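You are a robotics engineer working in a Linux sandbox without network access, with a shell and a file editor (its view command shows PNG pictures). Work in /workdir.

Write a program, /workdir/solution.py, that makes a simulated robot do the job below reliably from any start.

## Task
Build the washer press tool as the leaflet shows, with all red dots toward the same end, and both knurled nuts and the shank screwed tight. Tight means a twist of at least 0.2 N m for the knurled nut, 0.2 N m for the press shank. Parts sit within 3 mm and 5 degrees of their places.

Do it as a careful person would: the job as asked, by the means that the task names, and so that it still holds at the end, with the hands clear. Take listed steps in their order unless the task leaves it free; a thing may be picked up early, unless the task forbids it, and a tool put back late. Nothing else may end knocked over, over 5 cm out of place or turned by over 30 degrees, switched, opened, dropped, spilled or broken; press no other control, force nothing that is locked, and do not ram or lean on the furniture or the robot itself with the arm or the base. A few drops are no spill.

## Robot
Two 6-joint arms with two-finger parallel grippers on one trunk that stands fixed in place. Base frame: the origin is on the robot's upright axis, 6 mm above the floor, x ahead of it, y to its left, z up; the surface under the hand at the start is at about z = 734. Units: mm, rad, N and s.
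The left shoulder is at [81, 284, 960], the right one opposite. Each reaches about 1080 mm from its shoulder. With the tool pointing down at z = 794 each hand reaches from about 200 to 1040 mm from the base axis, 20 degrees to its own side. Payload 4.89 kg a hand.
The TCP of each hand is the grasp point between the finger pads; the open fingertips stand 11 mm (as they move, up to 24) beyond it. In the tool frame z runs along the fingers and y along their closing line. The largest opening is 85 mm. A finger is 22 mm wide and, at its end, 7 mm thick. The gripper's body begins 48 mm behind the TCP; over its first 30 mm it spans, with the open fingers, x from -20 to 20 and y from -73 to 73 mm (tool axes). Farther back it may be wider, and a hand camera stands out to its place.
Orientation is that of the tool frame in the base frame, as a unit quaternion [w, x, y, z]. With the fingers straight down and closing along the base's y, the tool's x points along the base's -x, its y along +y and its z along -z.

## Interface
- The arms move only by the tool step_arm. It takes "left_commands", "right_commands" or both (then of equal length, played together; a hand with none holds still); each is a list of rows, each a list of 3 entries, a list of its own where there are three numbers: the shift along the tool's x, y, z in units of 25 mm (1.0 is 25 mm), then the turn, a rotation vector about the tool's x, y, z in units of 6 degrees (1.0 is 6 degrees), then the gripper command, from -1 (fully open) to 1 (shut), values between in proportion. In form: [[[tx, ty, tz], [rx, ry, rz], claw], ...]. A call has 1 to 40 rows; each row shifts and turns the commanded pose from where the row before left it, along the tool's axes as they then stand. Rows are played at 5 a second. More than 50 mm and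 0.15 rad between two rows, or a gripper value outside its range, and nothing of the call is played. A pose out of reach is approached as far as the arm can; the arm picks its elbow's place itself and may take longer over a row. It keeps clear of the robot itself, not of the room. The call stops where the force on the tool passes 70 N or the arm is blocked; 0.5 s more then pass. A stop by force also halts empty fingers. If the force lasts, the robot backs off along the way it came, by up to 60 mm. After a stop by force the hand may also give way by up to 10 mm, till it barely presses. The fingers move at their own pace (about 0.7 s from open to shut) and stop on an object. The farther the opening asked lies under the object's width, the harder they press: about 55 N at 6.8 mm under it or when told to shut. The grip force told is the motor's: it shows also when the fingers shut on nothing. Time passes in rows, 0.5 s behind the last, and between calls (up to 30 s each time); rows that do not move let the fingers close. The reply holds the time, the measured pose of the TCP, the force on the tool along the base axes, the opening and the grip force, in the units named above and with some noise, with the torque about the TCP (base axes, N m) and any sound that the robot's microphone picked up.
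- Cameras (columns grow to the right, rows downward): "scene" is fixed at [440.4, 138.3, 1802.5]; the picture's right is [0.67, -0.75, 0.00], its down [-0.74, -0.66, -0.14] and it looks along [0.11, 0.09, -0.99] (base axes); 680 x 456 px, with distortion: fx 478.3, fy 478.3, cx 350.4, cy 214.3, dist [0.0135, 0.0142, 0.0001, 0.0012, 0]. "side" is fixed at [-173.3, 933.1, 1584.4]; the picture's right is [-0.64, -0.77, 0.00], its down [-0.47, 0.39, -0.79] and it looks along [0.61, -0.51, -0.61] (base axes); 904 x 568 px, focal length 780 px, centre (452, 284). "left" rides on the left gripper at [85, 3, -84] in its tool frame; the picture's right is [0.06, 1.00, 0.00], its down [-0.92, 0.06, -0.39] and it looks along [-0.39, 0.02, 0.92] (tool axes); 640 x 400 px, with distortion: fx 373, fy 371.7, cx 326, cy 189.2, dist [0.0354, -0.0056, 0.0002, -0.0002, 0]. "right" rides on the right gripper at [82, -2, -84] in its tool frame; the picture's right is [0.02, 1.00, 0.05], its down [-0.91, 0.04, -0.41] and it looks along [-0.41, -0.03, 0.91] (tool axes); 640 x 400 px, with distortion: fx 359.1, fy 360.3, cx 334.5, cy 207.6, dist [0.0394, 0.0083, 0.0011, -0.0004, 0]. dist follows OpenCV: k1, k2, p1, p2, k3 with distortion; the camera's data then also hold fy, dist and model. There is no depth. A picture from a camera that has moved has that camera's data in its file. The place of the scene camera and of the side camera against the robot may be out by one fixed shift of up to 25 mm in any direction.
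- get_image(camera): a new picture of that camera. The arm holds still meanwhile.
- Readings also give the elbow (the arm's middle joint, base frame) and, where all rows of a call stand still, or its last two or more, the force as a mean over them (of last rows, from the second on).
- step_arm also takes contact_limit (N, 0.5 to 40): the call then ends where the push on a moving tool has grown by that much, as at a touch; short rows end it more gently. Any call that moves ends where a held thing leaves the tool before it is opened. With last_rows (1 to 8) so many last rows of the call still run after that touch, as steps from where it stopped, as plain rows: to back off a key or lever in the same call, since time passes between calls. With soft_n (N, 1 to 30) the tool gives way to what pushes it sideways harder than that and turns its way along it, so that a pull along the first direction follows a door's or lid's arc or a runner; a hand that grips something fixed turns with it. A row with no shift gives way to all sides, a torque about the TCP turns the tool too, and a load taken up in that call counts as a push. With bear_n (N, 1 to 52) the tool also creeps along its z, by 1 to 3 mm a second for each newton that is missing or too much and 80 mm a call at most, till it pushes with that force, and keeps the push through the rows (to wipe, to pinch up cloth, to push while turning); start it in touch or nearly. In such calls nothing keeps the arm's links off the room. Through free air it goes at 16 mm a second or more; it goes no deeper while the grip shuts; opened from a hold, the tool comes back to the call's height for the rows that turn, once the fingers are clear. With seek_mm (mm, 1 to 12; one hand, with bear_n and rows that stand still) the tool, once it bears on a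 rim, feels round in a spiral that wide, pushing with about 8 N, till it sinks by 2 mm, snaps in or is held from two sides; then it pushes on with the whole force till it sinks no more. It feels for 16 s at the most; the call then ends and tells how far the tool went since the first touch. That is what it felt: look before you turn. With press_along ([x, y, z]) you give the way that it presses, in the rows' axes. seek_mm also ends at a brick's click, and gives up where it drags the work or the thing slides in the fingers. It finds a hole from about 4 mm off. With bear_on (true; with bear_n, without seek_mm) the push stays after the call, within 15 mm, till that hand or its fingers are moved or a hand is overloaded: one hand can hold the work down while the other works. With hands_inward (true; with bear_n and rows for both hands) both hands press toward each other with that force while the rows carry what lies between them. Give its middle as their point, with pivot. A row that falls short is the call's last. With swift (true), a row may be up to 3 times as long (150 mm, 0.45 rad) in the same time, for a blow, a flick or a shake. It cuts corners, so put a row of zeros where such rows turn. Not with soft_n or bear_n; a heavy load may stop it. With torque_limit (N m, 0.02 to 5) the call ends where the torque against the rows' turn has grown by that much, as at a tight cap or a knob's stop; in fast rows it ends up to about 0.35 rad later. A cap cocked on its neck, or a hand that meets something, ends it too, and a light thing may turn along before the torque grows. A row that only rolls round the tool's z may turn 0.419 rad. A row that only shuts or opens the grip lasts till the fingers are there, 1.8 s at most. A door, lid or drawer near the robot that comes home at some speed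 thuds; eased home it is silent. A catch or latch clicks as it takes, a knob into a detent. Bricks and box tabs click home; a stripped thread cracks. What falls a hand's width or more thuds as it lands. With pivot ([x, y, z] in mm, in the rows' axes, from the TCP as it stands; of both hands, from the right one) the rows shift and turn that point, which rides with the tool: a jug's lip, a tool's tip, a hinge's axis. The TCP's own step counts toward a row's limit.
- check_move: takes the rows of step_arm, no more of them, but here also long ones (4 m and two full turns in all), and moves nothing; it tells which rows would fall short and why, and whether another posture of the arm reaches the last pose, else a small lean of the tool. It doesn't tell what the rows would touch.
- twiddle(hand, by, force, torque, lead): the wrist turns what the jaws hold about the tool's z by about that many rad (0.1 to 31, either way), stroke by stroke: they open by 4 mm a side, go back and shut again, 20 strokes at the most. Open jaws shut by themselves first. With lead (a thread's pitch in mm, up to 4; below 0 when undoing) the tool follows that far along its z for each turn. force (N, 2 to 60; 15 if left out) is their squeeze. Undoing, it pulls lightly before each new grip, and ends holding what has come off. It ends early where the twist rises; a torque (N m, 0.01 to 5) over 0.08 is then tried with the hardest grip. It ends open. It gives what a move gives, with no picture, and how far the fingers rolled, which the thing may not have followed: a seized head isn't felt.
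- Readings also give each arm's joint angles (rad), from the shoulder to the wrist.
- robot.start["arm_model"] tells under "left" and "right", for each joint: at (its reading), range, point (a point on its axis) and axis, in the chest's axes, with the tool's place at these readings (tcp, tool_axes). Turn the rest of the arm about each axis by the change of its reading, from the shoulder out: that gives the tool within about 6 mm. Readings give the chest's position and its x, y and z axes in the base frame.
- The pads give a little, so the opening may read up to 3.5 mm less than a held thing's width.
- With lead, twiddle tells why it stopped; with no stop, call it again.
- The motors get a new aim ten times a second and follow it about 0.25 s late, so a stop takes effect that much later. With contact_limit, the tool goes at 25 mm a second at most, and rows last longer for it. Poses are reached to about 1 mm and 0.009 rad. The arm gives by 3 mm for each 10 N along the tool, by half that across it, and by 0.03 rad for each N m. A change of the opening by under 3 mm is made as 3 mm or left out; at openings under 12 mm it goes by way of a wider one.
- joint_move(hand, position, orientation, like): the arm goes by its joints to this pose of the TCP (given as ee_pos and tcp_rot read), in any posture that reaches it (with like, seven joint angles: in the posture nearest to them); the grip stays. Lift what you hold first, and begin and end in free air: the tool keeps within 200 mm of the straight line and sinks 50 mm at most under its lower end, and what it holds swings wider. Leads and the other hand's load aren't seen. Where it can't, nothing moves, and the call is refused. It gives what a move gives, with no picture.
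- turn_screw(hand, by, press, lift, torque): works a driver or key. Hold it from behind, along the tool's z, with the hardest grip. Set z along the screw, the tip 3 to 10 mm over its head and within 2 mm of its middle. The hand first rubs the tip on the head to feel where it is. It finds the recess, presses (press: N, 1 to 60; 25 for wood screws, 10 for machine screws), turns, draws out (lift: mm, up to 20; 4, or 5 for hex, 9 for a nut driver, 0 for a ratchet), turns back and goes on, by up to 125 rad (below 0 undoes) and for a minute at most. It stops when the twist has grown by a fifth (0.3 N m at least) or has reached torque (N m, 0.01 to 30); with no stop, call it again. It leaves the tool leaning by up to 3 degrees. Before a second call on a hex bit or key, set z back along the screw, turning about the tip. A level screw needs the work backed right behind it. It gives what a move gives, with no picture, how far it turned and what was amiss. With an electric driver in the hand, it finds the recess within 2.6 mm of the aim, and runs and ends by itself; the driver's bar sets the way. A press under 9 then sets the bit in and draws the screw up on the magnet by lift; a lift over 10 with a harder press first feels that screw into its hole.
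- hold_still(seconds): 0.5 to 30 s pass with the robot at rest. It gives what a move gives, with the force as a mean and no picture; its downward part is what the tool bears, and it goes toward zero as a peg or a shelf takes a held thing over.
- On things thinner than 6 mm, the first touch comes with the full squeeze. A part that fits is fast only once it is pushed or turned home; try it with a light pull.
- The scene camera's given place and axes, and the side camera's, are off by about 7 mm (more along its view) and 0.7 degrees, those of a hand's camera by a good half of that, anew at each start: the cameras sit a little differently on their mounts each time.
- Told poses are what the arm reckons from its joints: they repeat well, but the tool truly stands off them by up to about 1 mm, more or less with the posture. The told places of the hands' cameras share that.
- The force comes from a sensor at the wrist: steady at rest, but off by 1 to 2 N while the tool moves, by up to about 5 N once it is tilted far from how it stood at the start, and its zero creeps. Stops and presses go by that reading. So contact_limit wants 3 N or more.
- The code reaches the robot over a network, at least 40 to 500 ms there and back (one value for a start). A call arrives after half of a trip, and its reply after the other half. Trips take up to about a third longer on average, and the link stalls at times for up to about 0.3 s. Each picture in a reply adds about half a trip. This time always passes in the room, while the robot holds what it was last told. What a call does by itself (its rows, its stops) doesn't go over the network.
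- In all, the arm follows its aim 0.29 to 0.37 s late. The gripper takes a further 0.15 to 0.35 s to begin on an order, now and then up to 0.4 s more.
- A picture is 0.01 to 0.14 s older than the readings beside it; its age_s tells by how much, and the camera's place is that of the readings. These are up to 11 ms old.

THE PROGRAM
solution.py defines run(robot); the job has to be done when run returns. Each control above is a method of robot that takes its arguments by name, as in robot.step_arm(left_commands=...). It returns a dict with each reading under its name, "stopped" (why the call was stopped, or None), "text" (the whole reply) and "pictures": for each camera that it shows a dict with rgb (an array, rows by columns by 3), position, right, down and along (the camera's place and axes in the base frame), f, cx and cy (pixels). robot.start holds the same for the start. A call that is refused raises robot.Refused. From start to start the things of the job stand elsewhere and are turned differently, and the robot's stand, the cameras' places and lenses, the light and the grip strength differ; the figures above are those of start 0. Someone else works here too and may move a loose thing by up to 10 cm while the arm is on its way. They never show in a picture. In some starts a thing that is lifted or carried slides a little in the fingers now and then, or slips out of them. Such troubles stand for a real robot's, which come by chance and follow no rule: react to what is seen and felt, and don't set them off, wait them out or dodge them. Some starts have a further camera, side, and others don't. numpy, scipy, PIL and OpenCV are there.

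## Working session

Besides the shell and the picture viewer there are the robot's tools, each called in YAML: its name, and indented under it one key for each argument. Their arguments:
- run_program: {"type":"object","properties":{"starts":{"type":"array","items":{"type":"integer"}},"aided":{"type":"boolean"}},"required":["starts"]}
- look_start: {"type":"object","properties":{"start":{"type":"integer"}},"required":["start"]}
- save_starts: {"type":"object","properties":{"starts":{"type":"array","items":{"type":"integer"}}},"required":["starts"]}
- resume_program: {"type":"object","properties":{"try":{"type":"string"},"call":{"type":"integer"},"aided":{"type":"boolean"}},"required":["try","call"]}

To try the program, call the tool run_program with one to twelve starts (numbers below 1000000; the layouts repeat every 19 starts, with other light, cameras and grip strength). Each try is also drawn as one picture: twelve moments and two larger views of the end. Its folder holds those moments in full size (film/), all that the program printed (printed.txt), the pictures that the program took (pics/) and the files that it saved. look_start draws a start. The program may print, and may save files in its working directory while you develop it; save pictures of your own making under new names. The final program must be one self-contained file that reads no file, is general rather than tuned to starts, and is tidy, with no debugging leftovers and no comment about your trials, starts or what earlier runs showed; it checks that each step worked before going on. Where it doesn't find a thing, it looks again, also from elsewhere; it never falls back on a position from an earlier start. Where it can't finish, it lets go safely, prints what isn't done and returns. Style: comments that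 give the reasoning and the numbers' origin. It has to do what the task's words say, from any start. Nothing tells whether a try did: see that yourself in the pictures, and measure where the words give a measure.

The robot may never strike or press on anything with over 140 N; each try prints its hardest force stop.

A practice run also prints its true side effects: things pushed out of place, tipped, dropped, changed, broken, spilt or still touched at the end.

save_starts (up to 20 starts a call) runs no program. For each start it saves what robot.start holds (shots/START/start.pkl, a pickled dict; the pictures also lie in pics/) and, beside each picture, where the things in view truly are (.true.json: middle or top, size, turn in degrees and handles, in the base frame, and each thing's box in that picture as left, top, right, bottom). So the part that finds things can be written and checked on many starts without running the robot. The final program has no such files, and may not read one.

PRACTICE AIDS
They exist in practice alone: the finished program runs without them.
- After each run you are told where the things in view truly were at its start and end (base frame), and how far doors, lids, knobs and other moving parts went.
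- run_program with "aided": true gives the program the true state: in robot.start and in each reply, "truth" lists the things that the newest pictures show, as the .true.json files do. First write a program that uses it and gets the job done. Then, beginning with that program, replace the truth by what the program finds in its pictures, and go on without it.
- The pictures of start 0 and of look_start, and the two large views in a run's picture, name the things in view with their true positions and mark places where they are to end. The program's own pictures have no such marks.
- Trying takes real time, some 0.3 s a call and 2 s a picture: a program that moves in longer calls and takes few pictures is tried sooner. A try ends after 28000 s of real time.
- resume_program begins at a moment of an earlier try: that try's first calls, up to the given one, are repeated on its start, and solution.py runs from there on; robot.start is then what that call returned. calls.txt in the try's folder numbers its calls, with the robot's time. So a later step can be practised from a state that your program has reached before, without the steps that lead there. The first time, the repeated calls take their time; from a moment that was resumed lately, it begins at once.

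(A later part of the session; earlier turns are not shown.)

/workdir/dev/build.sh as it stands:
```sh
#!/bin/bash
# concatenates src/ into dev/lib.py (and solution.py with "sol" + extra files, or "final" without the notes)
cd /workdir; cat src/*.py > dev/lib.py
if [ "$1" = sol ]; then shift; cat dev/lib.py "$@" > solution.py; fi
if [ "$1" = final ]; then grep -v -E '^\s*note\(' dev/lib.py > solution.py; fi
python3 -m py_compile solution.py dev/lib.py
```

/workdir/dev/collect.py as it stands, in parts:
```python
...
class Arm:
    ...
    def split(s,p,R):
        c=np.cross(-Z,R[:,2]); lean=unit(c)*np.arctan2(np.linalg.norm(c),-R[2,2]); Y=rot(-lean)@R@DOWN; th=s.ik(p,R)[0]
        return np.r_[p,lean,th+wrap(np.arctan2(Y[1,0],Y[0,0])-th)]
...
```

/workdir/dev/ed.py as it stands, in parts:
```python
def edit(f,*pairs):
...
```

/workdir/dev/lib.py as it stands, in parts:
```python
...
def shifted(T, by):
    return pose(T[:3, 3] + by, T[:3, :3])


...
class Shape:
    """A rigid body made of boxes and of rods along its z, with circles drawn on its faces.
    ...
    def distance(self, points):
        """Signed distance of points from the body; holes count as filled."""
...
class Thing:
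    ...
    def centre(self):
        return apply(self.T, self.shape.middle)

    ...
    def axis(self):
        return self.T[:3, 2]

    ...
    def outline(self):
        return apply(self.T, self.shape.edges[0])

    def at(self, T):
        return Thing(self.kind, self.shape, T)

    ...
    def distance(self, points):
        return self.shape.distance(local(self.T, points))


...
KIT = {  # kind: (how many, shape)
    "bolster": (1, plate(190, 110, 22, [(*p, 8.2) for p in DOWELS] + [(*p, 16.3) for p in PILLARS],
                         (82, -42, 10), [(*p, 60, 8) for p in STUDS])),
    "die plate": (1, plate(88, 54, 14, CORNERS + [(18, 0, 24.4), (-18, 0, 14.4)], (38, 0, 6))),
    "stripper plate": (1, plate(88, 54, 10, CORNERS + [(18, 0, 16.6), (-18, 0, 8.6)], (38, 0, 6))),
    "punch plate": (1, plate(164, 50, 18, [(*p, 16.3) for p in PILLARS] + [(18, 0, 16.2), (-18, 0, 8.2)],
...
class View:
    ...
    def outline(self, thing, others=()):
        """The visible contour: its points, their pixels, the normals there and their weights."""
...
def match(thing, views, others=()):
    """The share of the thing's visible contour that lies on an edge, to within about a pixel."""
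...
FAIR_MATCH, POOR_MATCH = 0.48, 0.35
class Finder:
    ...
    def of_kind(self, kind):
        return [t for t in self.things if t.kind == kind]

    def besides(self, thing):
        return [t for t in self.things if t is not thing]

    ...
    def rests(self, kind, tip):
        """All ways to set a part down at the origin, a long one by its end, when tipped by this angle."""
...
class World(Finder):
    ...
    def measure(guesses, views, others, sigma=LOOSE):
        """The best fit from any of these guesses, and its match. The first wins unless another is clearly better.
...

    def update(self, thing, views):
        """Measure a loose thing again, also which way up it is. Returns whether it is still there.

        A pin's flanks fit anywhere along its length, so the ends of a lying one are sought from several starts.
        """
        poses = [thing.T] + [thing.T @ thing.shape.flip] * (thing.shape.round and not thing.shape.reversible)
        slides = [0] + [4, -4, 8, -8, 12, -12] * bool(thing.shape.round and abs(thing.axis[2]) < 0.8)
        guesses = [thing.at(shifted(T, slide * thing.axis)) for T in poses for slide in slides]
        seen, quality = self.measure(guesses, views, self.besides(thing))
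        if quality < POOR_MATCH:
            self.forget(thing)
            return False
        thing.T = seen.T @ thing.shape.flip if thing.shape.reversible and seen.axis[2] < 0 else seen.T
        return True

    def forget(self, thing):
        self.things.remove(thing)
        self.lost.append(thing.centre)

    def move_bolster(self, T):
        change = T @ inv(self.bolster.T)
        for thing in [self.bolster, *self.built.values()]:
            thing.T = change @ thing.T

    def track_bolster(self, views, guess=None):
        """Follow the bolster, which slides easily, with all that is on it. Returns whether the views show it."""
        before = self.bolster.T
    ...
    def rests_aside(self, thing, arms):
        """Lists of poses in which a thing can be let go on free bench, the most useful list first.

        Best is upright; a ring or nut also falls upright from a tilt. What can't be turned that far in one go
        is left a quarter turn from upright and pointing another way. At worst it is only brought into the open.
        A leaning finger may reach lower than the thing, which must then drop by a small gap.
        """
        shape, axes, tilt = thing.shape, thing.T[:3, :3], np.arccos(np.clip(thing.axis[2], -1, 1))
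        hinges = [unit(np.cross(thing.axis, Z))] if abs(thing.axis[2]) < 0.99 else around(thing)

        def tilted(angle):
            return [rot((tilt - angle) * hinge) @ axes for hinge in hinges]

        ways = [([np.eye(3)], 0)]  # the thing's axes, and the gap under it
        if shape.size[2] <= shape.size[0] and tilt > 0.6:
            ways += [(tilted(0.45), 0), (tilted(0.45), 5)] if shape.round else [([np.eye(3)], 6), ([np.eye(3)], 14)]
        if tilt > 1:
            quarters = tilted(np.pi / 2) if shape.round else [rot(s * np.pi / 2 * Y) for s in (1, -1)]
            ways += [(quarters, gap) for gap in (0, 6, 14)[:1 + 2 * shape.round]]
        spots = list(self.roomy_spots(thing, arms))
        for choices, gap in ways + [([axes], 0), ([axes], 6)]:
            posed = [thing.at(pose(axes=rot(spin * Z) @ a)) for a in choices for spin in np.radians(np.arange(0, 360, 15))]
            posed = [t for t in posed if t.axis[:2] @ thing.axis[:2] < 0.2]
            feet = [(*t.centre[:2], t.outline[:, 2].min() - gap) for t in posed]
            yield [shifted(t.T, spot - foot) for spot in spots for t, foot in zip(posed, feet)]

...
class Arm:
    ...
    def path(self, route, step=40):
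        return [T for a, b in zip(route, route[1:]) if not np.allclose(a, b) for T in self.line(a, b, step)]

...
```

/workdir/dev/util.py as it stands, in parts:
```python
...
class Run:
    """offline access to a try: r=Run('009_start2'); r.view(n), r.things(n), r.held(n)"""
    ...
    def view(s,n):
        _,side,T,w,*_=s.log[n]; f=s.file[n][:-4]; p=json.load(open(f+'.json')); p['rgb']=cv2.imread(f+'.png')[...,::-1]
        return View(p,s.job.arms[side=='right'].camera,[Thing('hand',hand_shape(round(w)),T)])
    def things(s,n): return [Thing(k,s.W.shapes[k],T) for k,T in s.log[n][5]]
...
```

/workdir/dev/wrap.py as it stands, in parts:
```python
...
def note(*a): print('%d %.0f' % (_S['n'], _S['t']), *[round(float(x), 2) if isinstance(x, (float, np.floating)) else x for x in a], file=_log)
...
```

View /workdir/dev/b.jpg

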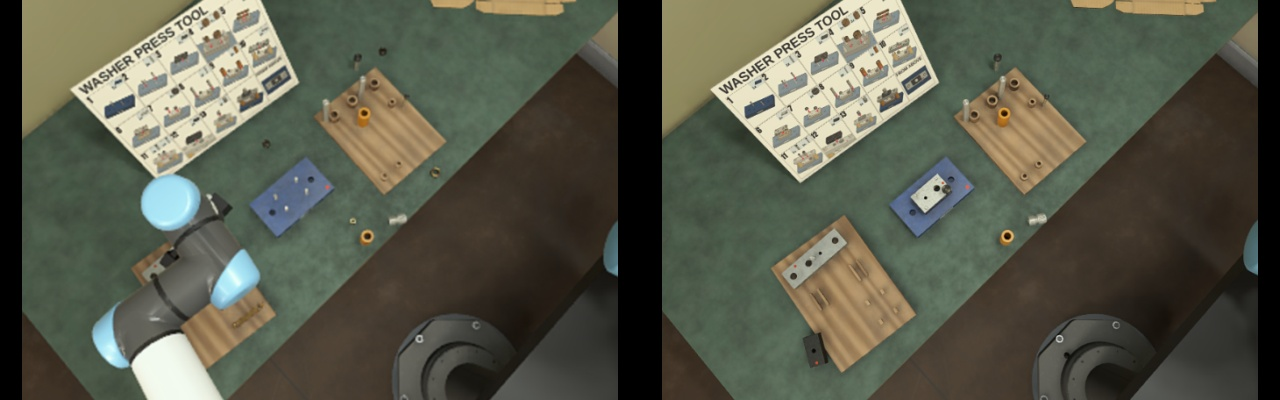

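```bash
cd /workdir && sed -n '/saved 0 /,/saved 2 /p' runs/015_start27/log.txt | grep -v -E "close look|gripped|last look| load \[|press " | cut -c1-170; sed -n '/saved 15 /,/saved 16 /p' runs/015_start27/log.txt | grep -v -E "close look|gripped| load \[|press " | cut -c1-170 | head -50
```

```text
203 388 saved 0 cpu 59.9 wall min 7.22
207 397 measure dowel [ 0.74 -0.17 -1.03] [0.57 0.45 0.39 0.37 0.36 0.37 0.3 ]
207 397 MISHAP the fingers can't get at the dowel
219 420 bolster [-0.12  0.08 -0.21] 0.02 0.81
219 420 measure spring [-0.11  0.18  0.06] [0.76]
219 420 measure spring [-0.04  0.03 -0.07] [0.81]
219 420 measure large punch [-0.15  0.09 -0.13] [0.72 0.35]
219 420 measure pillar [-0.32  0.25  0.55] [0.65]
219 420 found dowel [806.22 -81.84 749.47] [-0.71 -0.7   0.02] 0.6
219 420 searched near [807.24 -82.11 748.08] missing []
223 431 measure dowel [ 0.86 -0.25 -1.27] [0.58 0.58 0.45 0.36 0.37 0.3  0.39]
223 431 MISHAP the fingers can't get at the dowel
235 454 bolster [ 0.02 -0.17  0.15] -0.05 0.82
235 454 measure spring [-0.2   0.02  0.11] [0.79]
235 454 measure spring [-0.05 -0.1  -0.08] [0.81]
235 454 measure large punch [ 0.02 -0.08  0.18] [0.71 0.38]
235 454 measure pillar [ 0.22 -0.19 -0.51] [0.64]
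235 454 found dowel [806.25 -82.01 749.56] [ 0.71  0.71 -0.02] 0.6
235 454 searched near [807.08 -82.08 748.19] missing []
239 466 measure dowel [ 0.64  0.11 -1.01] [0.59 0.59 0.59 0.39 0.37 0.4  0.31]
239 466 MISHAP the fingers can't get at the dowel
251 489 bolster [-0.01  0.06 -0.21] 0.0 0.82
251 489 measure spring [ 0.24 -0.44 -0.52] [0.79]
251 489 measure spring [-0.07  0.05 -0.26] [0.81]
251 489 measure large punch [ 0.04 -0.08 -0.28] [0.72 0.38]
251 489 measure pillar [-0.11 -0.02  0.26] [0.65]
251 489 found dowel [806.34 -81.9  749.25] [ 0.71  0.71 -0.02] 0.61
251 489 searched near [806.89 -81.9  748.55] missing []
255 502 measure dowel [ 0.37 -0.24  0.09] [0.58 0.43 0.58 0.38 0.37 0.39 0.3 ]
255 502 take dowel right cost 1.69 at [806.7  -82.15 749.34] tilt 89.95 lean 0.0
264 516 load now [-0.02  0.5   0.4 ] -0.15 0.39
267 522 set down dowel [732.13  49.02 749.54] [-0.89  0.28 -0.41]
275 542 measure dowel [-0.02 -0.41 -1.25] [0.5  0.41 0.5  0.3  0.3  0.26 0.32]
275 542 MISHAP the fingers can't get at the dowel
287 568 bolster [-0.3   0.77 -0.09] -0.02 0.82
287 568 measure backing plate [-0.24  0.2   1.3 ] [0.78]
287 568 measure spring [-0.19  1.04 -0.36] [0.81]
287 568 measure nut [-0.01  0.62  0.7 ] [0.75 0.51]
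287 568 found dowel [731.57  48.52 751.94] [ 0.87  0.48 -0.04] 0.51
287 568 searched near [732.11  48.61 748.29] missing []
291 577 measure dowel [ 0.98  0.04 -4.02] [0.49 0.41 0.49 0.3  0.32 0.26 0.29]
291 577 MISHAP the fingers can't get at the dowel
303 603 bolster [-0.02 -0.02  0.09] -0.02 0.81
303 603 measure backing plate [ 0.13 -0.06  0.09] [0.77]
303 603 measure spring [-0.03  0.02  0.52] [0.79]
303 603 measure nut [-0.03 -0.11  0.46] [0.75 0.51]
303 603 found dowel [732.14  50.24 747.22] [-0.86 -0.5   0.01] 0.62
303 603 searched near [732.55  48.56 747.91] missing []
303 603 MISHAP the fingers can't get at the dowel
315 630 bolster [ 0.02 -0.09 -0.06] -0.02 0.83
315 630 measure backing plate [ 0.14 -0.07 -0.04] [0.77]
315 630 measure spring [-0.06 -0.08 -0.11] [0.81]
315 630 measure nut [ 0.05 -0.06 -0.2 ] [0.76 0.53]
315 630 found dowel [731.62  50.18 748.  ] [-0.87 -0.5   0.01] 0.58
315 630 searched near [732.14  50.24 747.22] missing []
315 630 MISHAP the fingers can't get at the dowel
327 658 bolster [ 0.02 -0.07  0.01] 0.08 0.8
327 658 measure backing plate [-0.25 -0.04  0.01] [0.75]
327 658 measure spring [ 0.06 -0.12 -0.09] [0.8]
327 658 measure nut [ 0.08 -0.04  0.12] [0.75 0.52]
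327 658 found dowel [731.7   49.71 748.38] [-0.86 -0.51  0.04] 0.57
327 658 searched near [731.62  50.18 748.  ] missing []
327 658 MISHAP the fingers can't get at the dowel
339 685 bolster [-0.02 -0.07 -0.27] -0.06 0.83
339 685 measure backing plate [-0.06  0.1  -0.29] [0.77]
339 685 measure spring [-0.06 -0.06 -0.27] [0.81]
339 685 measure nut [-0.17  0.05 -0.35] [0.75 0.52]
339 685 found dowel [731.51  48.17 751.57] [ 0.87  0.49 -0.04] 0.51
339 685 searched near [731.7   49.71 748.38] missing []
343 695 measure dowel [ 0.49  0.67 -2.69] [0.52 0.41 0.51 0.29 0.32 0.27 0.27]
343 695 take dowel left cost 10.57 at [731.99  48.83 748.88] tilt 89.62 lean 30.0
354 713 load now [-0.28  0.19  0.16] -0.07 0.36
354 713 bolster [-0.93 -0.1  -1.06] -0.0 0.75
355 715 above [ 0.2  -0.1  16.23] entry 12.37 [ 2.1  0.6 -2.4]
356 717 touch [ 0.68 -0.2  10.08]
357 720 pushed [ 0.55 -0.04  3.1 ] [0.1  0.99] [-0.5 -0.1 13.9]
361 725 touch [ 0.58 -0.12  3.06]
362 727 pushed [2.08 0.16 2.8 ] [0.99 2.75] [ 0.  -0.9 15.1]
366 732 end [1.92 0.13 2.64] [0.4 0.  0.4]
372 748   # step_arm {'bear_n': 52, 'soft_n': 1.5, 'press_along': [-0.002166894927605101, -0.0018187511442225642, 0.9999959983473174]} | stops so far: 1, the hardest at 7
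374 752 pressed [-2.32  0.2  -0.09] [-1.5 -0.8 51.7]
381 764 bolster [1.18 0.11 0.68] -0.03 0.79
381 764 measure dowel [-0.82  0.52 -1.12] [0.53 0.53 0.36 0.37 0.37]
381 764 SEATED dowel [-0.82  0.52 -1.12] [-0.   -0.    0.01] 0.53
381 764 saved 1 cpu 148.51 wall min 12.53
385 770 measure die plate [ 0.35 -0.54 -0.47] [0.86]
385 770 take die plate left cost 5.18 at [851.87 413.72 772.9 ] tilt 0.0 lean 0.0
393 782   # step_arm {} | stops so far: 1, the hardest at 70 N stopped in row 7 (left hand): the held thing left the tool; the commanded pose is now the measured one
393 782 MISHAP the left hand did not arrive: stopped in row 7 (left hand): the held thing left the tool; the commanded pose is now the measured one
406 803 bolster [-0.53  0.18  0.02] 0.09 0.82
406 803 measure stripper plate [-1.02 -0.76  0.86] [0.28]
406 803 measure strip guide [ 0.03 -0.06 -0.15] [0.76]
406 803 measure strip guide [-0.14 -0.06  0.18] [0.74]
406 803 found stripper plate [876.07 298.43 778.2 ] [-0.02  0.09  1.  ] 0.56
406 803 searched near [849.97 263.22 848.2 ] missing ['die plate']
505 1049 bolster [ 0.67 -0.32  0.16] 0.06 0.79
505 1049 found stripper plate [875.78 298.88 780.01] [-0.04  0.05  1.  ] 0.49
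505 1049 sweep: missing ['die plate']
555 1232 MISHAP no die plate is in sight
605 1293 bolster [ 0.02  0.08 -0.25] -0.03 0.77
605 1293 found stripper plate [875.97 298.77 780.26] [-0.06  0.05  1.  ] 0.49
605 1293 found die plate [850.34 355.66 766.7 ] [-0.01 -0.03 -1.  ] 0.48
605 1293 sweep: missing []
609 1330 measure die plate [-0.46 -1.63  3.08] [0.39]
609 1330 take die plate left cost 2.47 at [849.89 354.03 769.77] tilt 175.11 lean 4.89
618 1345 load now [ 0.02 -0.11  0.01] -0.87 0.29
621 1351 set down die plate [716.55   6.47 754.58] [-0.06  0.47 -0.56]
627 1363 measure die plate [ 0.73 -0.21 -1.97] [0.77]
627 1363 take die plate left cost 10.64 at [717.28   6.27 752.61] tilt 180.0 lean 37.5
638 1384 load now [-0.06  0.31  0.07] -0.22 0.57
641 1390 set down die plate [1007.09   35.65  789.98] [ 0.39 -0.44 -1.58]
648 1412 measure die plate [0.68 0.4  2.08] [0.74]
648 1412 take die plate right cost 10.35 at [1007.76   36.05  792.06] tilt 89.95 lean 45.11
657 1429 load now [-0.14  0.32  0.11] -0.25 0.74
660 1435 set down die plate [716.51   5.59 792.05] [-0.3  -0.44  0.5 ]
667 1455 measure die plate [-0.7   1.18 -1.21] [0.59]
667 1455 take die plate left cost 9.11 at [715.8    6.78 790.84] tilt 90.01 lean 37.51
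678 1475 load now [-0.31  0.2   0.21] 0.25 0.51
681 1482 set down die plate [1006.15   36.2   760.82] [-0.3   0.23 -6.45]
695 1508 bolster [-0.53  0.21  0.42] -0.06 0.79
695 1508 found die plate [1006.38   37.35  752.59] [ 0. -0.  1.] 0.83
695 1508 searched near [1006.15   36.2   760.82] missing []
699 1541 measure die plate [-0.27 -0.38 -0.26] [0.78]
699 1541 take die plate left cost 12.32 at [1006.11   36.97  752.33] tilt 0.0 lean 45.0
708 1557 load now [-1.03 -0.27  0.88] -0.62 0.6
708 1557 load far [-1.09 -0.28  0.91] -0.56 0.61
708 1557 load far [-0.78 -0.18 -0.08] -0.86 0.79
708 1557 SLID
711 1564 set down die plate [716.82   5.22 751.93] [ 0.18 -0.96 -1.44]
717 1576 measure die plate [ 0.84 -0.1   0.61] [0.81]
717 1576 take die plate left cost 2.14 at [717.67   5.12 752.53] tilt 0.0 lean 0.0
728 1594 load now [-0.03 -0.4   1.65] -0.57 0.26
728 1594 load far [-0.    0.2   5.09] -0.19 0.71
728 1594 SLID
728 1594 load far [0.36 0.24 4.69] -0.03 0.76
728 1594 bolster [ 0.47 -0.26 -0.26] 0.02 0.73
729 1596 above [ 0.13 -0.18 42.55] entry 39.16 [-0.4 -0.3 -4.2]
731 1603 end [ 0.41  0.22 -0.45] [ 1.3 -2.4  5.7]
737 1614 bolster [-0.3   0.29  0.17] -0.04 0.77
737 1614 measure die plate [ 0.14  0.14 -0.4 ] [0.72 0.72 0.72 0.29 0.26 0.26 0.27 0.29 0.25]
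737 1614 SEATED die plate [ 0.14  0.14 -0.4 ] [-0.   -0.   -0.02] 0.72
737 1614 saved 2 cpu 521.73 wall min 27.34
1170 2731 saved 15 cpu 546.81 wall min 63.93
1174 2741 measure small punch [0.22 0.21 0.19] [0.58 0.26]
1174 2741 take small punch right cost 4.35 at [ 860.13 -295.62  790.23] tilt 0.0 lean 22.5
1177 2745 last look [-0.38 -0.21  0.02] 0.52
1183 2757 load now [ 0.07 -0.1   0.78] -0.35 0.55
1185 2758 load now [0.01 0.14 0.57] -0.32 0.62
1187 2760 load now [-0.02 -0.19  0.68] -0.43 0.58
1188 2762 bolster [-0.11 -0.5   0.26] 0.02 0.74
1191 2766 above [ 0.38  0.72 60.66] entry 56.68 [-1.   1.  -1.4]
1192 2768 touch [ 0.53  0.57 56.26]
1193 2771 pushed [-1.02  1.03 56.14] [-0.69 -0.36] [-0.5  0.2 15.1]
1194 2777 wiggled [ 0.06  0.49 55.13] [-0.44 -0.32] [-0.8 -0.2 11.6]
1197 2781 end [ 0.29 -0.29 55.1 ] [0.  0.3 2.8]
1199 2782 load now [-0.22 -0.05 -0.59] 0.03 0.47
1201 2784 load now [-0.15  0.13 -0.53] 0.08 0.61
1203 2786 load now [-0.12  0.17 -0.52] 0.13 0.56
1204 2787 bolster [ 0.05 -0.11  0.12] 0.02 0.72
1207 2792 above [-0.47 -0.2  60.27] entry 56.68 [-1.5  0.4 -1.3]
1208 2794 touch [ 0.38 -0.87 54.97]
1209 2796 pushed [-1.11  0.01 54.83] [-0.39 -0.32] [-0.9  0.9 16. ]
1210 2803 wiggled [-1.13 -0.25 53.72] [-0.3  -0.26] [-0.7  0.7 12.9]
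1213 2806 end [-0.84 -0.58 53.79] [0.1 0.9 2.8]
1221 2833 pressed [ 1.03 -0.14 -1.16] [-4.7  1.3 52.2]
1228 2844 bolster [-0.2   1.32 -0.88] -0.11 0.78
1228 2844 measure small punch [ 1.02 -0.28 -4.05] [0.28 0.26 0.25 0.2  0.19 0.2  0.18 0.24 0.24]
1228 2844 SEATED small punch [ 1.02 -0.28 -4.05] [-0.   -0.   -0.01] 0.28
1228 2844 measure small punch [ 3.68 -1.23  0.21] [0.27 0.46]
1228 2844 MISHAP the small punch is not in its seat
1228 2844 MISHAP the fingers can't get at the small punch
1240 2891 bolster [ 0.04 -0.13 -0.23] 0.01 0.82
1240 2891 searched near [853.29  59.55 816.89] missing ['small punch']
1248 2922 found small punch [875.12  77.32 854.16] [0.69 0.73 0.05] 0.58
1252 2934 measure small punch [ 0.87  0.5  -3.53] [0.51 0.5  0.48 0.41 0.4  0.36 0.37 0.38 0.38]
1252 2934 MISHAP the fingers can't get at the small punch
1264 2955 bolster [-0.01 -0.07 -0.12] -0.01 0.78
1264 2955 searched near [875.99  77.82 850.64] missing ['small punch']
1272 2985 found small punch [875.16  77.46 854.  ] [0.68 0.73 0.06] 0.63
1276 2997 measure small punch [ 0.23  0.42 -2.3 ] [0.55 0.48 0.52 0.43 0.41 0.36 0.32 0.37 0.41]
1276 2997 take small punch left cost 5.79 at [875.38  77.88 851.71] tilt 82.05 lean 0.0
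1279 3001 last look [0.28 0.28 0.01] 0.59
1284 3009   # step_arm {} | heard: thud stops so far: 1, the hardest at 70 N stopped in row 5 (left hand): the held thing left the tool; the commanded pose is now the mea
1284 3009 MISHAP the left hand did not arrive: stopped in row 5 (left hand): the held thing left the tool; the commanded pose is now the measured one
1297 3029 bolster [0.14 0.2  0.26] 0.03 0.8
1297 3029 found small punch [851.66  70.79 855.8 ] [0.83 0.55 0.01] 0.5
1297 3029 searched near [829.09  55.82 901.23] missing []
1301 3041 measure small punch [ 0.11 -0.43 -0.25] [0.43 0.3  0.26 0.35 0.36 0.36 0.32 0.33 0.28]
1301 3041 take small punch left cost 0.92 at [851.77  70.36 855.55] tilt 90.35 lean 0.0
1304 3044 last look [-0.16 -0.16 -0.01] 0.26
1310 3056 load now [ 0.    0.01 -0.47] 0.03 0.39
1313 3062 set down small punch [702.28  -3.88 752.75] [0.56 0.07 0.22]
```

```bash
cd /workdir && cat > dev/ends.py <<'E'
import sys,glob,re
for run in sys.argv[1:]:
  for f in sorted(glob.glob(f'/workdir/runs/{run}_start*/log.txt')):
    cur=[];kind=None;out=[]
    for l in open(f):
        w=l.replace('[',' ').replace(']',' ').split()
        if len(w)<3: continue
        if w[2]=='take': kind=' '.join(w[3:w.index('cost')-1]); lean=w[-1]
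        if w[2]=='above': e=float(w[7]); cur=[]; n=w[0]
        if w[2] in('touch','pushed','wiggled','end'): cur.append('%s%.1f'%(w[2][0],float(w[5])-e))
        if w[2]=='end' and len(cur)>1 and float(cur[0][1:])>-5: print(f.split('/')[-2][1:].replace('_start',':'),n,kind,lean,' '.join(cur))
E
python3 dev/ends.py 013 015 | grep -v -E "^15:36 .*large punch|^13:(0|4|17|8|1) " | awk '{print}' | cut -c1-90 | head -90
```

```text
13:11 108 dowel 0.0 t-2.3 p-4.4 e-4.4
13:11 144 dowel 0.0 t-1.9 p-3.3 w-3.7 e-3.7
13:12 104 dowel 0.0 t-1.3 p-3.0 w-3.4 e-3.5
13:12 143 dowel 0.0 t-2.2 p-3.0 w-3.5 e-3.6
13:3 107 dowel 0.0 t-0.9 p-5.3 t-5.8 p-6.6 e-6.6
13:3 151 dowel 0.0 t4.7 p4.7 w4.7 e4.8
13:3 162 dowel 0.0 t-1.7 p-7.2 t-7.3 p-9.9 e-9.9
13:5 105 dowel 0.0 t-1.6 p-12.1 e-12.1
13:5 141 dowel 0.0 t-2.8 p-11.7 e-11.7
13:5 227 large ring 0.0 t-1.3 p-7.5 e-7.4
13:5 258 small ring 0.0 t-1.3 p-8.1 e-8.0
13:6 106 dowel 0.0 t-3.2 p-6.8 t-7.3 p-9.0 e-9.1
13:6 147 dowel 0.0 t-1.4 p-4.3 e-4.4
13:6 662 small punch 4.13 t0.1 p0.1 w0.0 e0.1
13:6 672 small punch 4.13 t0.6 p0.3 w0.3 e0.4
13:6 730 small punch 22.5 t0.6 p0.8 w0.6 e0.5
13:6 738 small punch 22.5 t0.6 p0.8 w0.6 e0.7
13:6 746 small punch 22.5 t0.5 p0.5 w0.5 e0.5
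13:6 756 small punch 22.5 t0.3 p0.6 w0.3 e0.3
13:6 767 small punch 22.5 t0.6 p0.6 w0.5 e0.6
13:6 775 small punch 22.5 t0.9 p1.0 w0.9 e0.9
13:6 783 small punch 22.5 t0.7 p0.6 w0.6 e0.6
13:6 792 small punch 22.5 t0.3 p0.3 w-10.9 e-19.3
15:21 106 dowel 0.0 t-2.9 p-6.5 t-6.7 p-6.9 e-6.9
15:21 150 dowel 0.0 t-2.3 p-4.5 e-4.6
15:22 105 dowel 0.0 t-1.5 p-3.8 w-4.3 e-4.4
15:22 142 dowel 0.0 t-1.6 p-4.1 e-4.1
15:22 228 small ring 0.0 t-1.1 p-7.9 e-7.8
15:27 182 dowel 7.5 t-0.7 p-10.1 e-10.2
15:27 355 dowel 30.0 t-2.3 p-9.3 t-9.3 p-9.6 e-9.7
15:27 882 stripper plate 0.0 t-0.1 p-15.6 e-15.6
15:27 1191 small punch 22.5 t-0.4 p-0.5 w-1.5 e-1.6
15:27 1207 small punch 22.5 t-1.7 p-1.9 w-3.0 e-2.9
15:28 106 dowel 0.0 t-1.5 p-2.7 w-3.0 e-3.0
15:28 145 dowel 0.0 t-0.7 p-2.4 w-2.7 e-2.7
15:28 237 small ring 0.0 t-1.3 p-8.2 e-8.1
15:29 104 dowel 0.0 t-1.6 p-2.8 w-3.2 e-3.2
15:29 143 dowel 0.0 t-2.2 p-4.0 w-4.4 e-4.4
15:29 328 strip guide 0.0 t1.1 p-20.7 e-20.9
15:32 105 dowel 0.0 t-2.0 p-4.4 e-4.5
15:32 142 dowel 0.0 t-1.2 p-3.4 w-3.8 e-3.8
15:33 105 dowel 0.0 t-1.5 p-5.3 t-6.1 p-7.2 e-7.2
15:34 106 dowel 0.0 t-1.6 p-6.1 t-7.0 p-7.0 e-7.1
15:34 144 dowel 0.0 t-3.4 p-6.0 t-7.6 p-7.7 e-7.7
15:36 125 dowel 0.0 t-2.2 p-4.3 e-4.4
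15:36 161 dowel 0.0 t-1.2 p-3.7 w-4.1 e-4.1
15:37 104 dowel 7.5 t-1.9 p-5.5 t-6.8 p-6.8 e-6.8
```

```bash
cd /workdir && cat src/10_math.py | sed -n '1,200p'; cat dev/ed.py
```

```text
import re
from collections import namedtuple
from contextlib import suppress
from functools import cached_property, lru_cache, partial
from itertools import product

import cv2
import numpy as np
from numpy.linalg import inv, norm
from scipy.spatial.transform import Rotation

# ---------------------------------------------------------------------------
# Geometry. Poses are 4 x 4 matrices in the base frame; units are mm, rad and N.
# ---------------------------------------------------------------------------

X, Y, Z = np.eye(3)
DOWN = np.diag([-1.0, 1.0, -1.0])  # the tool's axes with the fingers straight down


def rot(vector):
    return cv2.Rodrigues(np.array(vector, float))[0]


def rotvec(matrix):
    return Rotation.from_matrix(matrix[:3, :3]).as_rotvec()


def unit(v):
    return v / np.maximum(norm(v, axis=-1, keepdims=True), 1e-9)


def wrap(angle):
    return (angle + np.pi) % (2 * np.pi) - np.pi


def pose(place=(0, 0, 0), axes=np.eye(3)):
    T = np.eye(4)
    T[:3, :3], T[:3, 3] = axes, place
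    return T


def apply(T, points):
    return np.asarray(points) @ T[:3, :3].T + T[:3, 3]


def local(T, points):
    return (points - T[:3, 3]) @ T[:3, :3]


def shifted(T, by):
    return pose(T[:3, 3] + by, T[:3, :3])


def turned(T, vector, about):
    R = rot(vector)
    return pose(about - R @ about, R) @ T


def swing(a, b):
    """The shortest turn that takes direction a to direction b, as a rotation vector."""
    axis = np.cross(a, b)
    return unit(axis) * np.arctan2(norm(axis), a @ b)


def heading(v):
    return np.arctan2(v[1], v[0])


class Shape:
    """A rigid body made of boxes and of rods along its z, with circles drawn on its faces.

    boxes: (x, y, bottom, top, length, width); rods: (x, y, bottom, top, diameter);
    circles (rims of holes): (x, y, z, diameter); dot: the red dot, given as a circle.
    """

    def __init__(self, boxes=(), rods=(), circles=(), dot=None):
        self.boxes = np.array(boxes, float).reshape(-1, 6)
        self.rods = np.array(rods, float).reshape(-1, 5)
        self.circles = np.array(circles, float).reshape(-1, 4)
        self.dot = None if dot is None else np.array(dot, float)
        b = np.vstack([self.boxes, self.rods[:, [0, 1, 2, 3, 4, 4]]])
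        self.mids = np.c_[b[:, :2], (b[:, 2] + b[:, 3]) / 2]
        self.halves = np.c_[b[:, 4:], b[:, 3] - b[:, 2]] / 2
        low, high = (self.mids - self.halves).min(0), (self.mids + self.halves).max(0)
        self.middle, self.size = (low + high) / 2, high - low
        self.radius = norm(self.size) / 2
        self.spacing = np.clip(self.radius / 14, 1.5, 6)
        self.round = len(self.boxes) == 0
        self.reversible = len(b) == 1 and dot is None  # the same either way up
        self.flip = pose(self.size[2] * Z, rot(np.pi * X))

    def scaled(self, k):
        return Shape(self.boxes * k, self.rods * k, self.circles * k,
                     None if self.dot is None else self.dot * k)

    @cached_property
    def edges(self):
        """Points on all edges and their directions, at a spacing that suits the body's size."""
        points, ways = [], []
        for mid, half in zip(self.mids, self.halves[:len(self.boxes)]):
            for k, a, b in product(range(3), (-1, 1), (-1, 1)):
                n = max(1, int(2 * half[k] / self.spacing))
                line = np.c_[(np.arange(n) + 0.5) * 2 / n - 1, np.full(n, a), np.full(n, b)]
                points.append(mid + np.roll(line, k, axis=1) * half)
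                ways.append(np.tile(np.eye(3)[k], (n, 1)))
        ends = self.rods - (0, 0, 0, 0, 0.7)  # a chamfered end shows at the middle of its chamfer
        circles = [*self.circles, *ends[:, [0, 1, 2, 4]], *ends[:, [0, 1, 3, 4]]]
        for x, y, z, d in circles + ([] if self.dot is None else [self.dot]):
            a = np.linspace(0, 2 * np.pi, 4 * int(np.clip(d / 2.5, 4, 8)), endpoint=False)
            points.append([x, y, z] + d / 2 * np.c_[np.cos(a), np.sin(a), 0 * a])
            ways.append(np.c_[-np.sin(a), np.cos(a), 0 * a])
        return np.vstack(points), np.vstack(ways)

    def contour(self, eye):
        """The edges and the rods' flanks that are in sight from the eye."""
        points, ways = map(lambda a: [a], self.edges)
        for x, y, bottom, top, d in self.rods:
            to_eye = eye[:2] - (x, y)
            spread = np.arccos(min(1, d / 2 / max(norm(to_eye), 1e-6)))
            n = int(np.clip((top - bottom) / 2.5, 2, 20))
            z = bottom + (np.arange(n) + 0.5) * (top - bottom) / n
            for a in heading(to_eye) + np.array([-spread, spread]):
                points.append([x + d / 2 * np.cos(a), y + d / 2 * np.sin(a), 0] + np.outer(z, Z))
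                ways.append(np.tile(Z, (n, 1)))
        points, ways = np.vstack(points), np.vstack(ways)
        seen = ~self.hides(eye, points, -0.4)
        return points[seen], ways[seen]

    def hides(self, eye, points, grow):
        """Which points the body, grown by some mm, hides from the eye."""
        return self.entry(eye, points, grow) < 1

    def entry(self, eye, points, grow):
        """At what share of the way from the eye to each point the ray enters the body, if at all."""
        way = points - eye + 1e-9
        start = (eye - self.mids)[:, None]
        half = np.maximum(self.halves + grow, 0.01)[:, None]
        a, b = (-half - start) / way, (half - start) / way
        enter, leave = np.minimum(a, b).max(2), np.maximum(a, b).min(2)
        n = len(self.boxes)
        if len(self.rods):
            square = (way[:, :2] ** 2).sum(1)
            nearest = -(start[n:, :, :2] * way[:, :2]).sum(2) / square
            chord = nearest ** 2 - ((start[n:, :, :2] ** 2).sum(2) - half[n:, :, 0] ** 2) / square
            chord = np.sqrt(np.maximum(chord, 0))
            enter[n:], leave[n:] = np.maximum(enter[n:], nearest - chord), np.minimum(leave[n:], nearest + chord)
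        return np.where((enter < leave) & (enter > 0), enter, np.inf).min(0)

    def distance(self, points):
        """Signed distance of points from the body; holes count as filled."""
        best = np.full(points.shape[:-1], np.inf)
        for k, (mid, half) in enumerate(zip(self.mids, self.halves)):
            x, y, z = (np.abs(points[..., i] - mid[i]) for i in range(3))
            if k < len(self.boxes):
                out = (x - half[0], y - half[1], z - half[2])
            else:
                out = (np.sqrt(x * x + y * y) - half[0], z - half[2])
            outside = np.sqrt(sum(np.maximum(o, 0) ** 2 for o in out))
            best = np.minimum(best, outside + np.minimum(np.maximum.reduce(out), 0))
        return best


class Thing:
    """A shape at a pose."""

    def __init__(self, kind, shape, T):
        self.kind, self.shape, self.T = kind, shape, T

    @property
    def centre(self):
        return apply(self.T, self.shape.middle)

    @property
    def axis(self):
        return self.T[:3, 2]

    @property
    def outline(self):
        return apply(self.T, self.shape.edges[0])

    def at(self, T):
        return Thing(self.kind, self.shape, T)

    def contour(self, eye):
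        points, ways = self.shape.contour(local(self.T, eye))
        return apply(self.T, points), ways @ self.T[:3, :3].T

    def distance(self, points):
        return self.shape.distance(local(self.T, points))


def around(thing):
    """Directions across a thing's z, every 10 degrees."""
    return [rot(a * thing.axis) @ thing.T[:3, 0] for a in np.radians(np.arange(0, 360, 10))]


def edit(f,*pairs):
    f='/workdir/'+f; s=open(f).read()
    for a,b in zip(pairs[::2],pairs[1::2]):
        if isinstance(a,tuple):
            i=s.index(a[0]); j=s.index(a[1],i) if a[1] else len(s); s=s[:i]+b+s[j:]
        else:
            assert s.count(a)==1,(s.count(a),a); s=s.replace(a,b)
    open(f,'w').write(s)
```

```bash
cd /workdir && cat > dev/e.py <<'E'
from ed import edit
edit('src/45_world.py',
('    def update(self','    def forget'),
'''    def update(self, thing, views):
        """Measure a loose thing again, also which way up it is. Returns whether it is still there.

        A pin's flanks fit anywhere along its length, so the ends of a lying one are sought from several starts.
        From afar, a nut or ring that stands on its rim looks much like one that lies flat.
        """
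        shape = thing.shape
        poses = [thing.T] + [thing.T @ shape.flip] * (shape.round and not shape.reversible)
        if shape.round and shape.squat:
            foot = (*thing.centre[:2], thing.outline[:, 2].min())
            poses += [shifted(t.T, foot) for tip in (0, np.pi, np.pi / 2) for t in self.rests(thing.kind, tip)]
        elif shape.round and abs(thing.axis[2]) < 0.8:
            poses += [shifted(T, slide * thing.axis) for T in poses for slide in (4, -4, 8, -8, 12, -12)]
        seen, quality = self.measure([thing.at(T) for T in poses], views, self.besides(thing))
        if quality < POOR_MATCH:
            self.forget(thing)
            return False
        # Heights err by a mm or two, and nothing sinks into what it lies on.
        sunk = -min(t.distance(seen.outline).min() for t in [self.bench, *self.besides(thing)] if not t.shape.round)
        note("sunk", sunk) if sunk > 1 else 0
        thing.T = shifted(seen.T, np.clip(sunk - 0.5, 0, 3) * Z * (abs(seen.axis[2]) < 0.8))
        if shape.reversible and seen.axis[2] < 0:
            thing.T = thing.T @ shape.flip
        return True

''',
'if shape.size[2] <= shape.size[0] and tilt > 0.6:','if shape.squat and tilt > 0.6:')
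edit('src/10_math.py','''        self.reversible =''','''        self.squat = self.size[2] <= self.size[0]
        self.reversible =''')
E
cd dev && python3 e.py && ./build.sh && grep -n "def find_bench" -A22 ../src/35_bench.py; cat > q.py <<'E'
from util import *
import lib
lib.Shape.squat=property(lambda s:s.size[2]<=s.size[0],lambda s,v:None)
import re
for d in sorted(glob.glob('/workdir/runs/015_start*')):
    r=Run(os.path.basename(d)); W=r.W; ns=sorted(r.log); out=[]
    for l in open(d+'/log.txt'):
        m=re.match(r'(\d+) \d+ take (nut|small ring|large ring) \w+ cost \S+ at \[(.*?)\] tilt (\S+)',l)
        if not m: continue
        n=int(m[1]); i=ns.index(n); views=[r.view(k) for k in ns[i-1:i+1]]
        W.things=r.things(n)+[t for t in W.things if t.kind not in KIT]; c=np.array(m[3].split(),float)
        t=min(W.of_kind(m[2]),key=lambda t:norm(t.centre-c)); t0=time.time(); ok=W.update(t,views)
        out.append('%s@%d %.0f->%.0f q%.2f d%.1f'%(m[2][0],n,float(m[4]),np.degrees(np.arccos(np.clip(t.axis[2],-1,1))),match(t,views,W.things),norm(t.centre-c)))
    print(d[-2:],' | '.join(out),'%.1fs'%(time.time()-t0))
E
OMP_NUM_THREADS=1 timeout 500 python3 q.py
```

```text
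62:def find_bench(view, around):
63-    """The bench's top as a slab with its x pointing away from the robot."""
64-    grid = level_grid(around - 800, around + 800, 5.0, around[2])
65-    T, depth, length = best_rectangle(grid, census([view], grid, lambda c: 1.5 * is_mat(c) - 0.5), 1200)
66-    return Thing("bench", Shape([(0, 0, -40, 0, depth, length)]), T)
67-
68-
69-def find_leaflet(view, bench, around):
70-    """The leaflet on its stand, from the sharpest step to paper behind the bolster: its lower edge."""
71-    grid = level_grid(around - 600, around + 600, 3.0, around[2])
72-    paper = np.uint8(census([view], grid, is_paper) > 0.5)
73-    paper = cv2.morphologyEx(paper, cv2.MORPH_CLOSE, np.ones((3, 3)))
74-    points = grid[(paper > 0) & ((grid - around) @ bench.T[:3, 0] > 60)] - around
75-    found = []
76-    for angle in heading(bench.T[:3, 0]) + np.arange(-0.7, 0.7, 0.01):
77-        depth = points @ rot(angle * Z)[:, 0]
78-        counts = np.histogram(depth, np.arange(0, 700, 3))[0]
79-        step = np.convolve(counts, [1, 1, 1, -1, -1, -1], "same")
80-        found.append((step.max(), angle, 3.0 * step.argmax()))
81-    sharpness, angle, depth = max(found)
82-    if sharpness < 120:  # less than 12 cm of edge
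83-        return None
84-    T = pose(around, rot(angle * Z)) @ pose(depth * X)
21 l@196 0->0 q0.70 d0.0 | s@223 0->0 q0.71 d0.0 | n@322 0->0 q0.67 d0.0 | n@353 0->0 q0.69 d0.0 0.4s
22 l@189 0->0 q0.77 d0.0 | s@216 0->0 q0.75 d0.0 | n@320 0->0 q0.65 d0.0 | n@381 11->11 q0.56 d0.0 | n@421 0->0 q0.69 d0.0 0.4s
26 l@188 0->0 q0.71 d0.0 | s@215 0->0 q0.72 d0.0 | n@317 0->0 q0.65 d0.0 | n@366 0->0 q0.63 d0.0 0.4s
27 l@744 0->0 q0.71 d0.0 | s@780 0->0 q0.70 d0.0 | n@898 0->0 q0.62 d0.0 | n@931 0->0 q0.54 d0.0 | n@952 0->0 q0.64 d0.0 | n@975 0->0 q0.63 d0.0 0.4s
28 l@199 0->0 q0.73 d0.0 | s@225 0->0 q0.73 d0.0 | n@327 0->0 q0.69 d0.0 | n@356 0->0 q0.65 d0.0 0.4s
29 l@203 0->0 q0.77 d0.0 | l@230 90->90 q0.67 d0.0 | l@265 0->0 q0.72 d0.0 | s@291 0->0 q0.71 d0.0 | n@395 0->0 q0.68 d0.0 | n@424 0->0 q0.69 d0.0 0.4s
32 l@219 0->0 q0.73 d0.0 | s@246 0->0 q0.70 d0.0 | n@373 0->0 q0.65 d0.0 | n@397 0->0 q0.66 d0.0 | n@427 0->0 q0.67 d0.0 | n@454 0->0 q0.67 d0.0 | n@600 60->101 q0.31 d7.7 0.4s
33 l@196 0->0 q0.77 d0.0 | s@223 0->0 q0.65 d0.0 | n@320 0->0 q0.68 d0.0 | n@352 0->0 q0.70 d0.0 0.4s
34 l@200 0->0 q0.75 d0.0 | l@226 0->0 q0.75 d0.0 | s@253 0->0 q0.71 d0.0 | n@357 0->0 q0.68 d0.0 | n@386 0->0 q0.70 d0.0 | n@463 164->89 q0.67 d2.1 | n@589 0->87 q0.66 d2.6 0.4s
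35 l@201 0->0 q0.72 d0.0 | s@227 0->0 q0.67 d0.0 | n@328 0->0 q0.71 d0.0 | n@357 0->0 q0.70 d0.0 | n@377 0->0 q0.68 d0.0 0.4s
36 l@219 0->0 q0.72 d0.0 | s@244 0->0 q0.71 d0.0 | n@344 0->0 q0.67 d0.0 | n@365 0->0 q0.65 d0.0 | n@414 0->0 q0.69 d0.0 | n@433 0->0 q0.63 d0.0 0.4s
37 l@199 0->0 q0.66 d0.0 | s@224 0->0 q0.69 d0.0 | n@323 0->0 q0.67 d0.0 | n@354 0->0 q0.67 d0.0 0.4s
```

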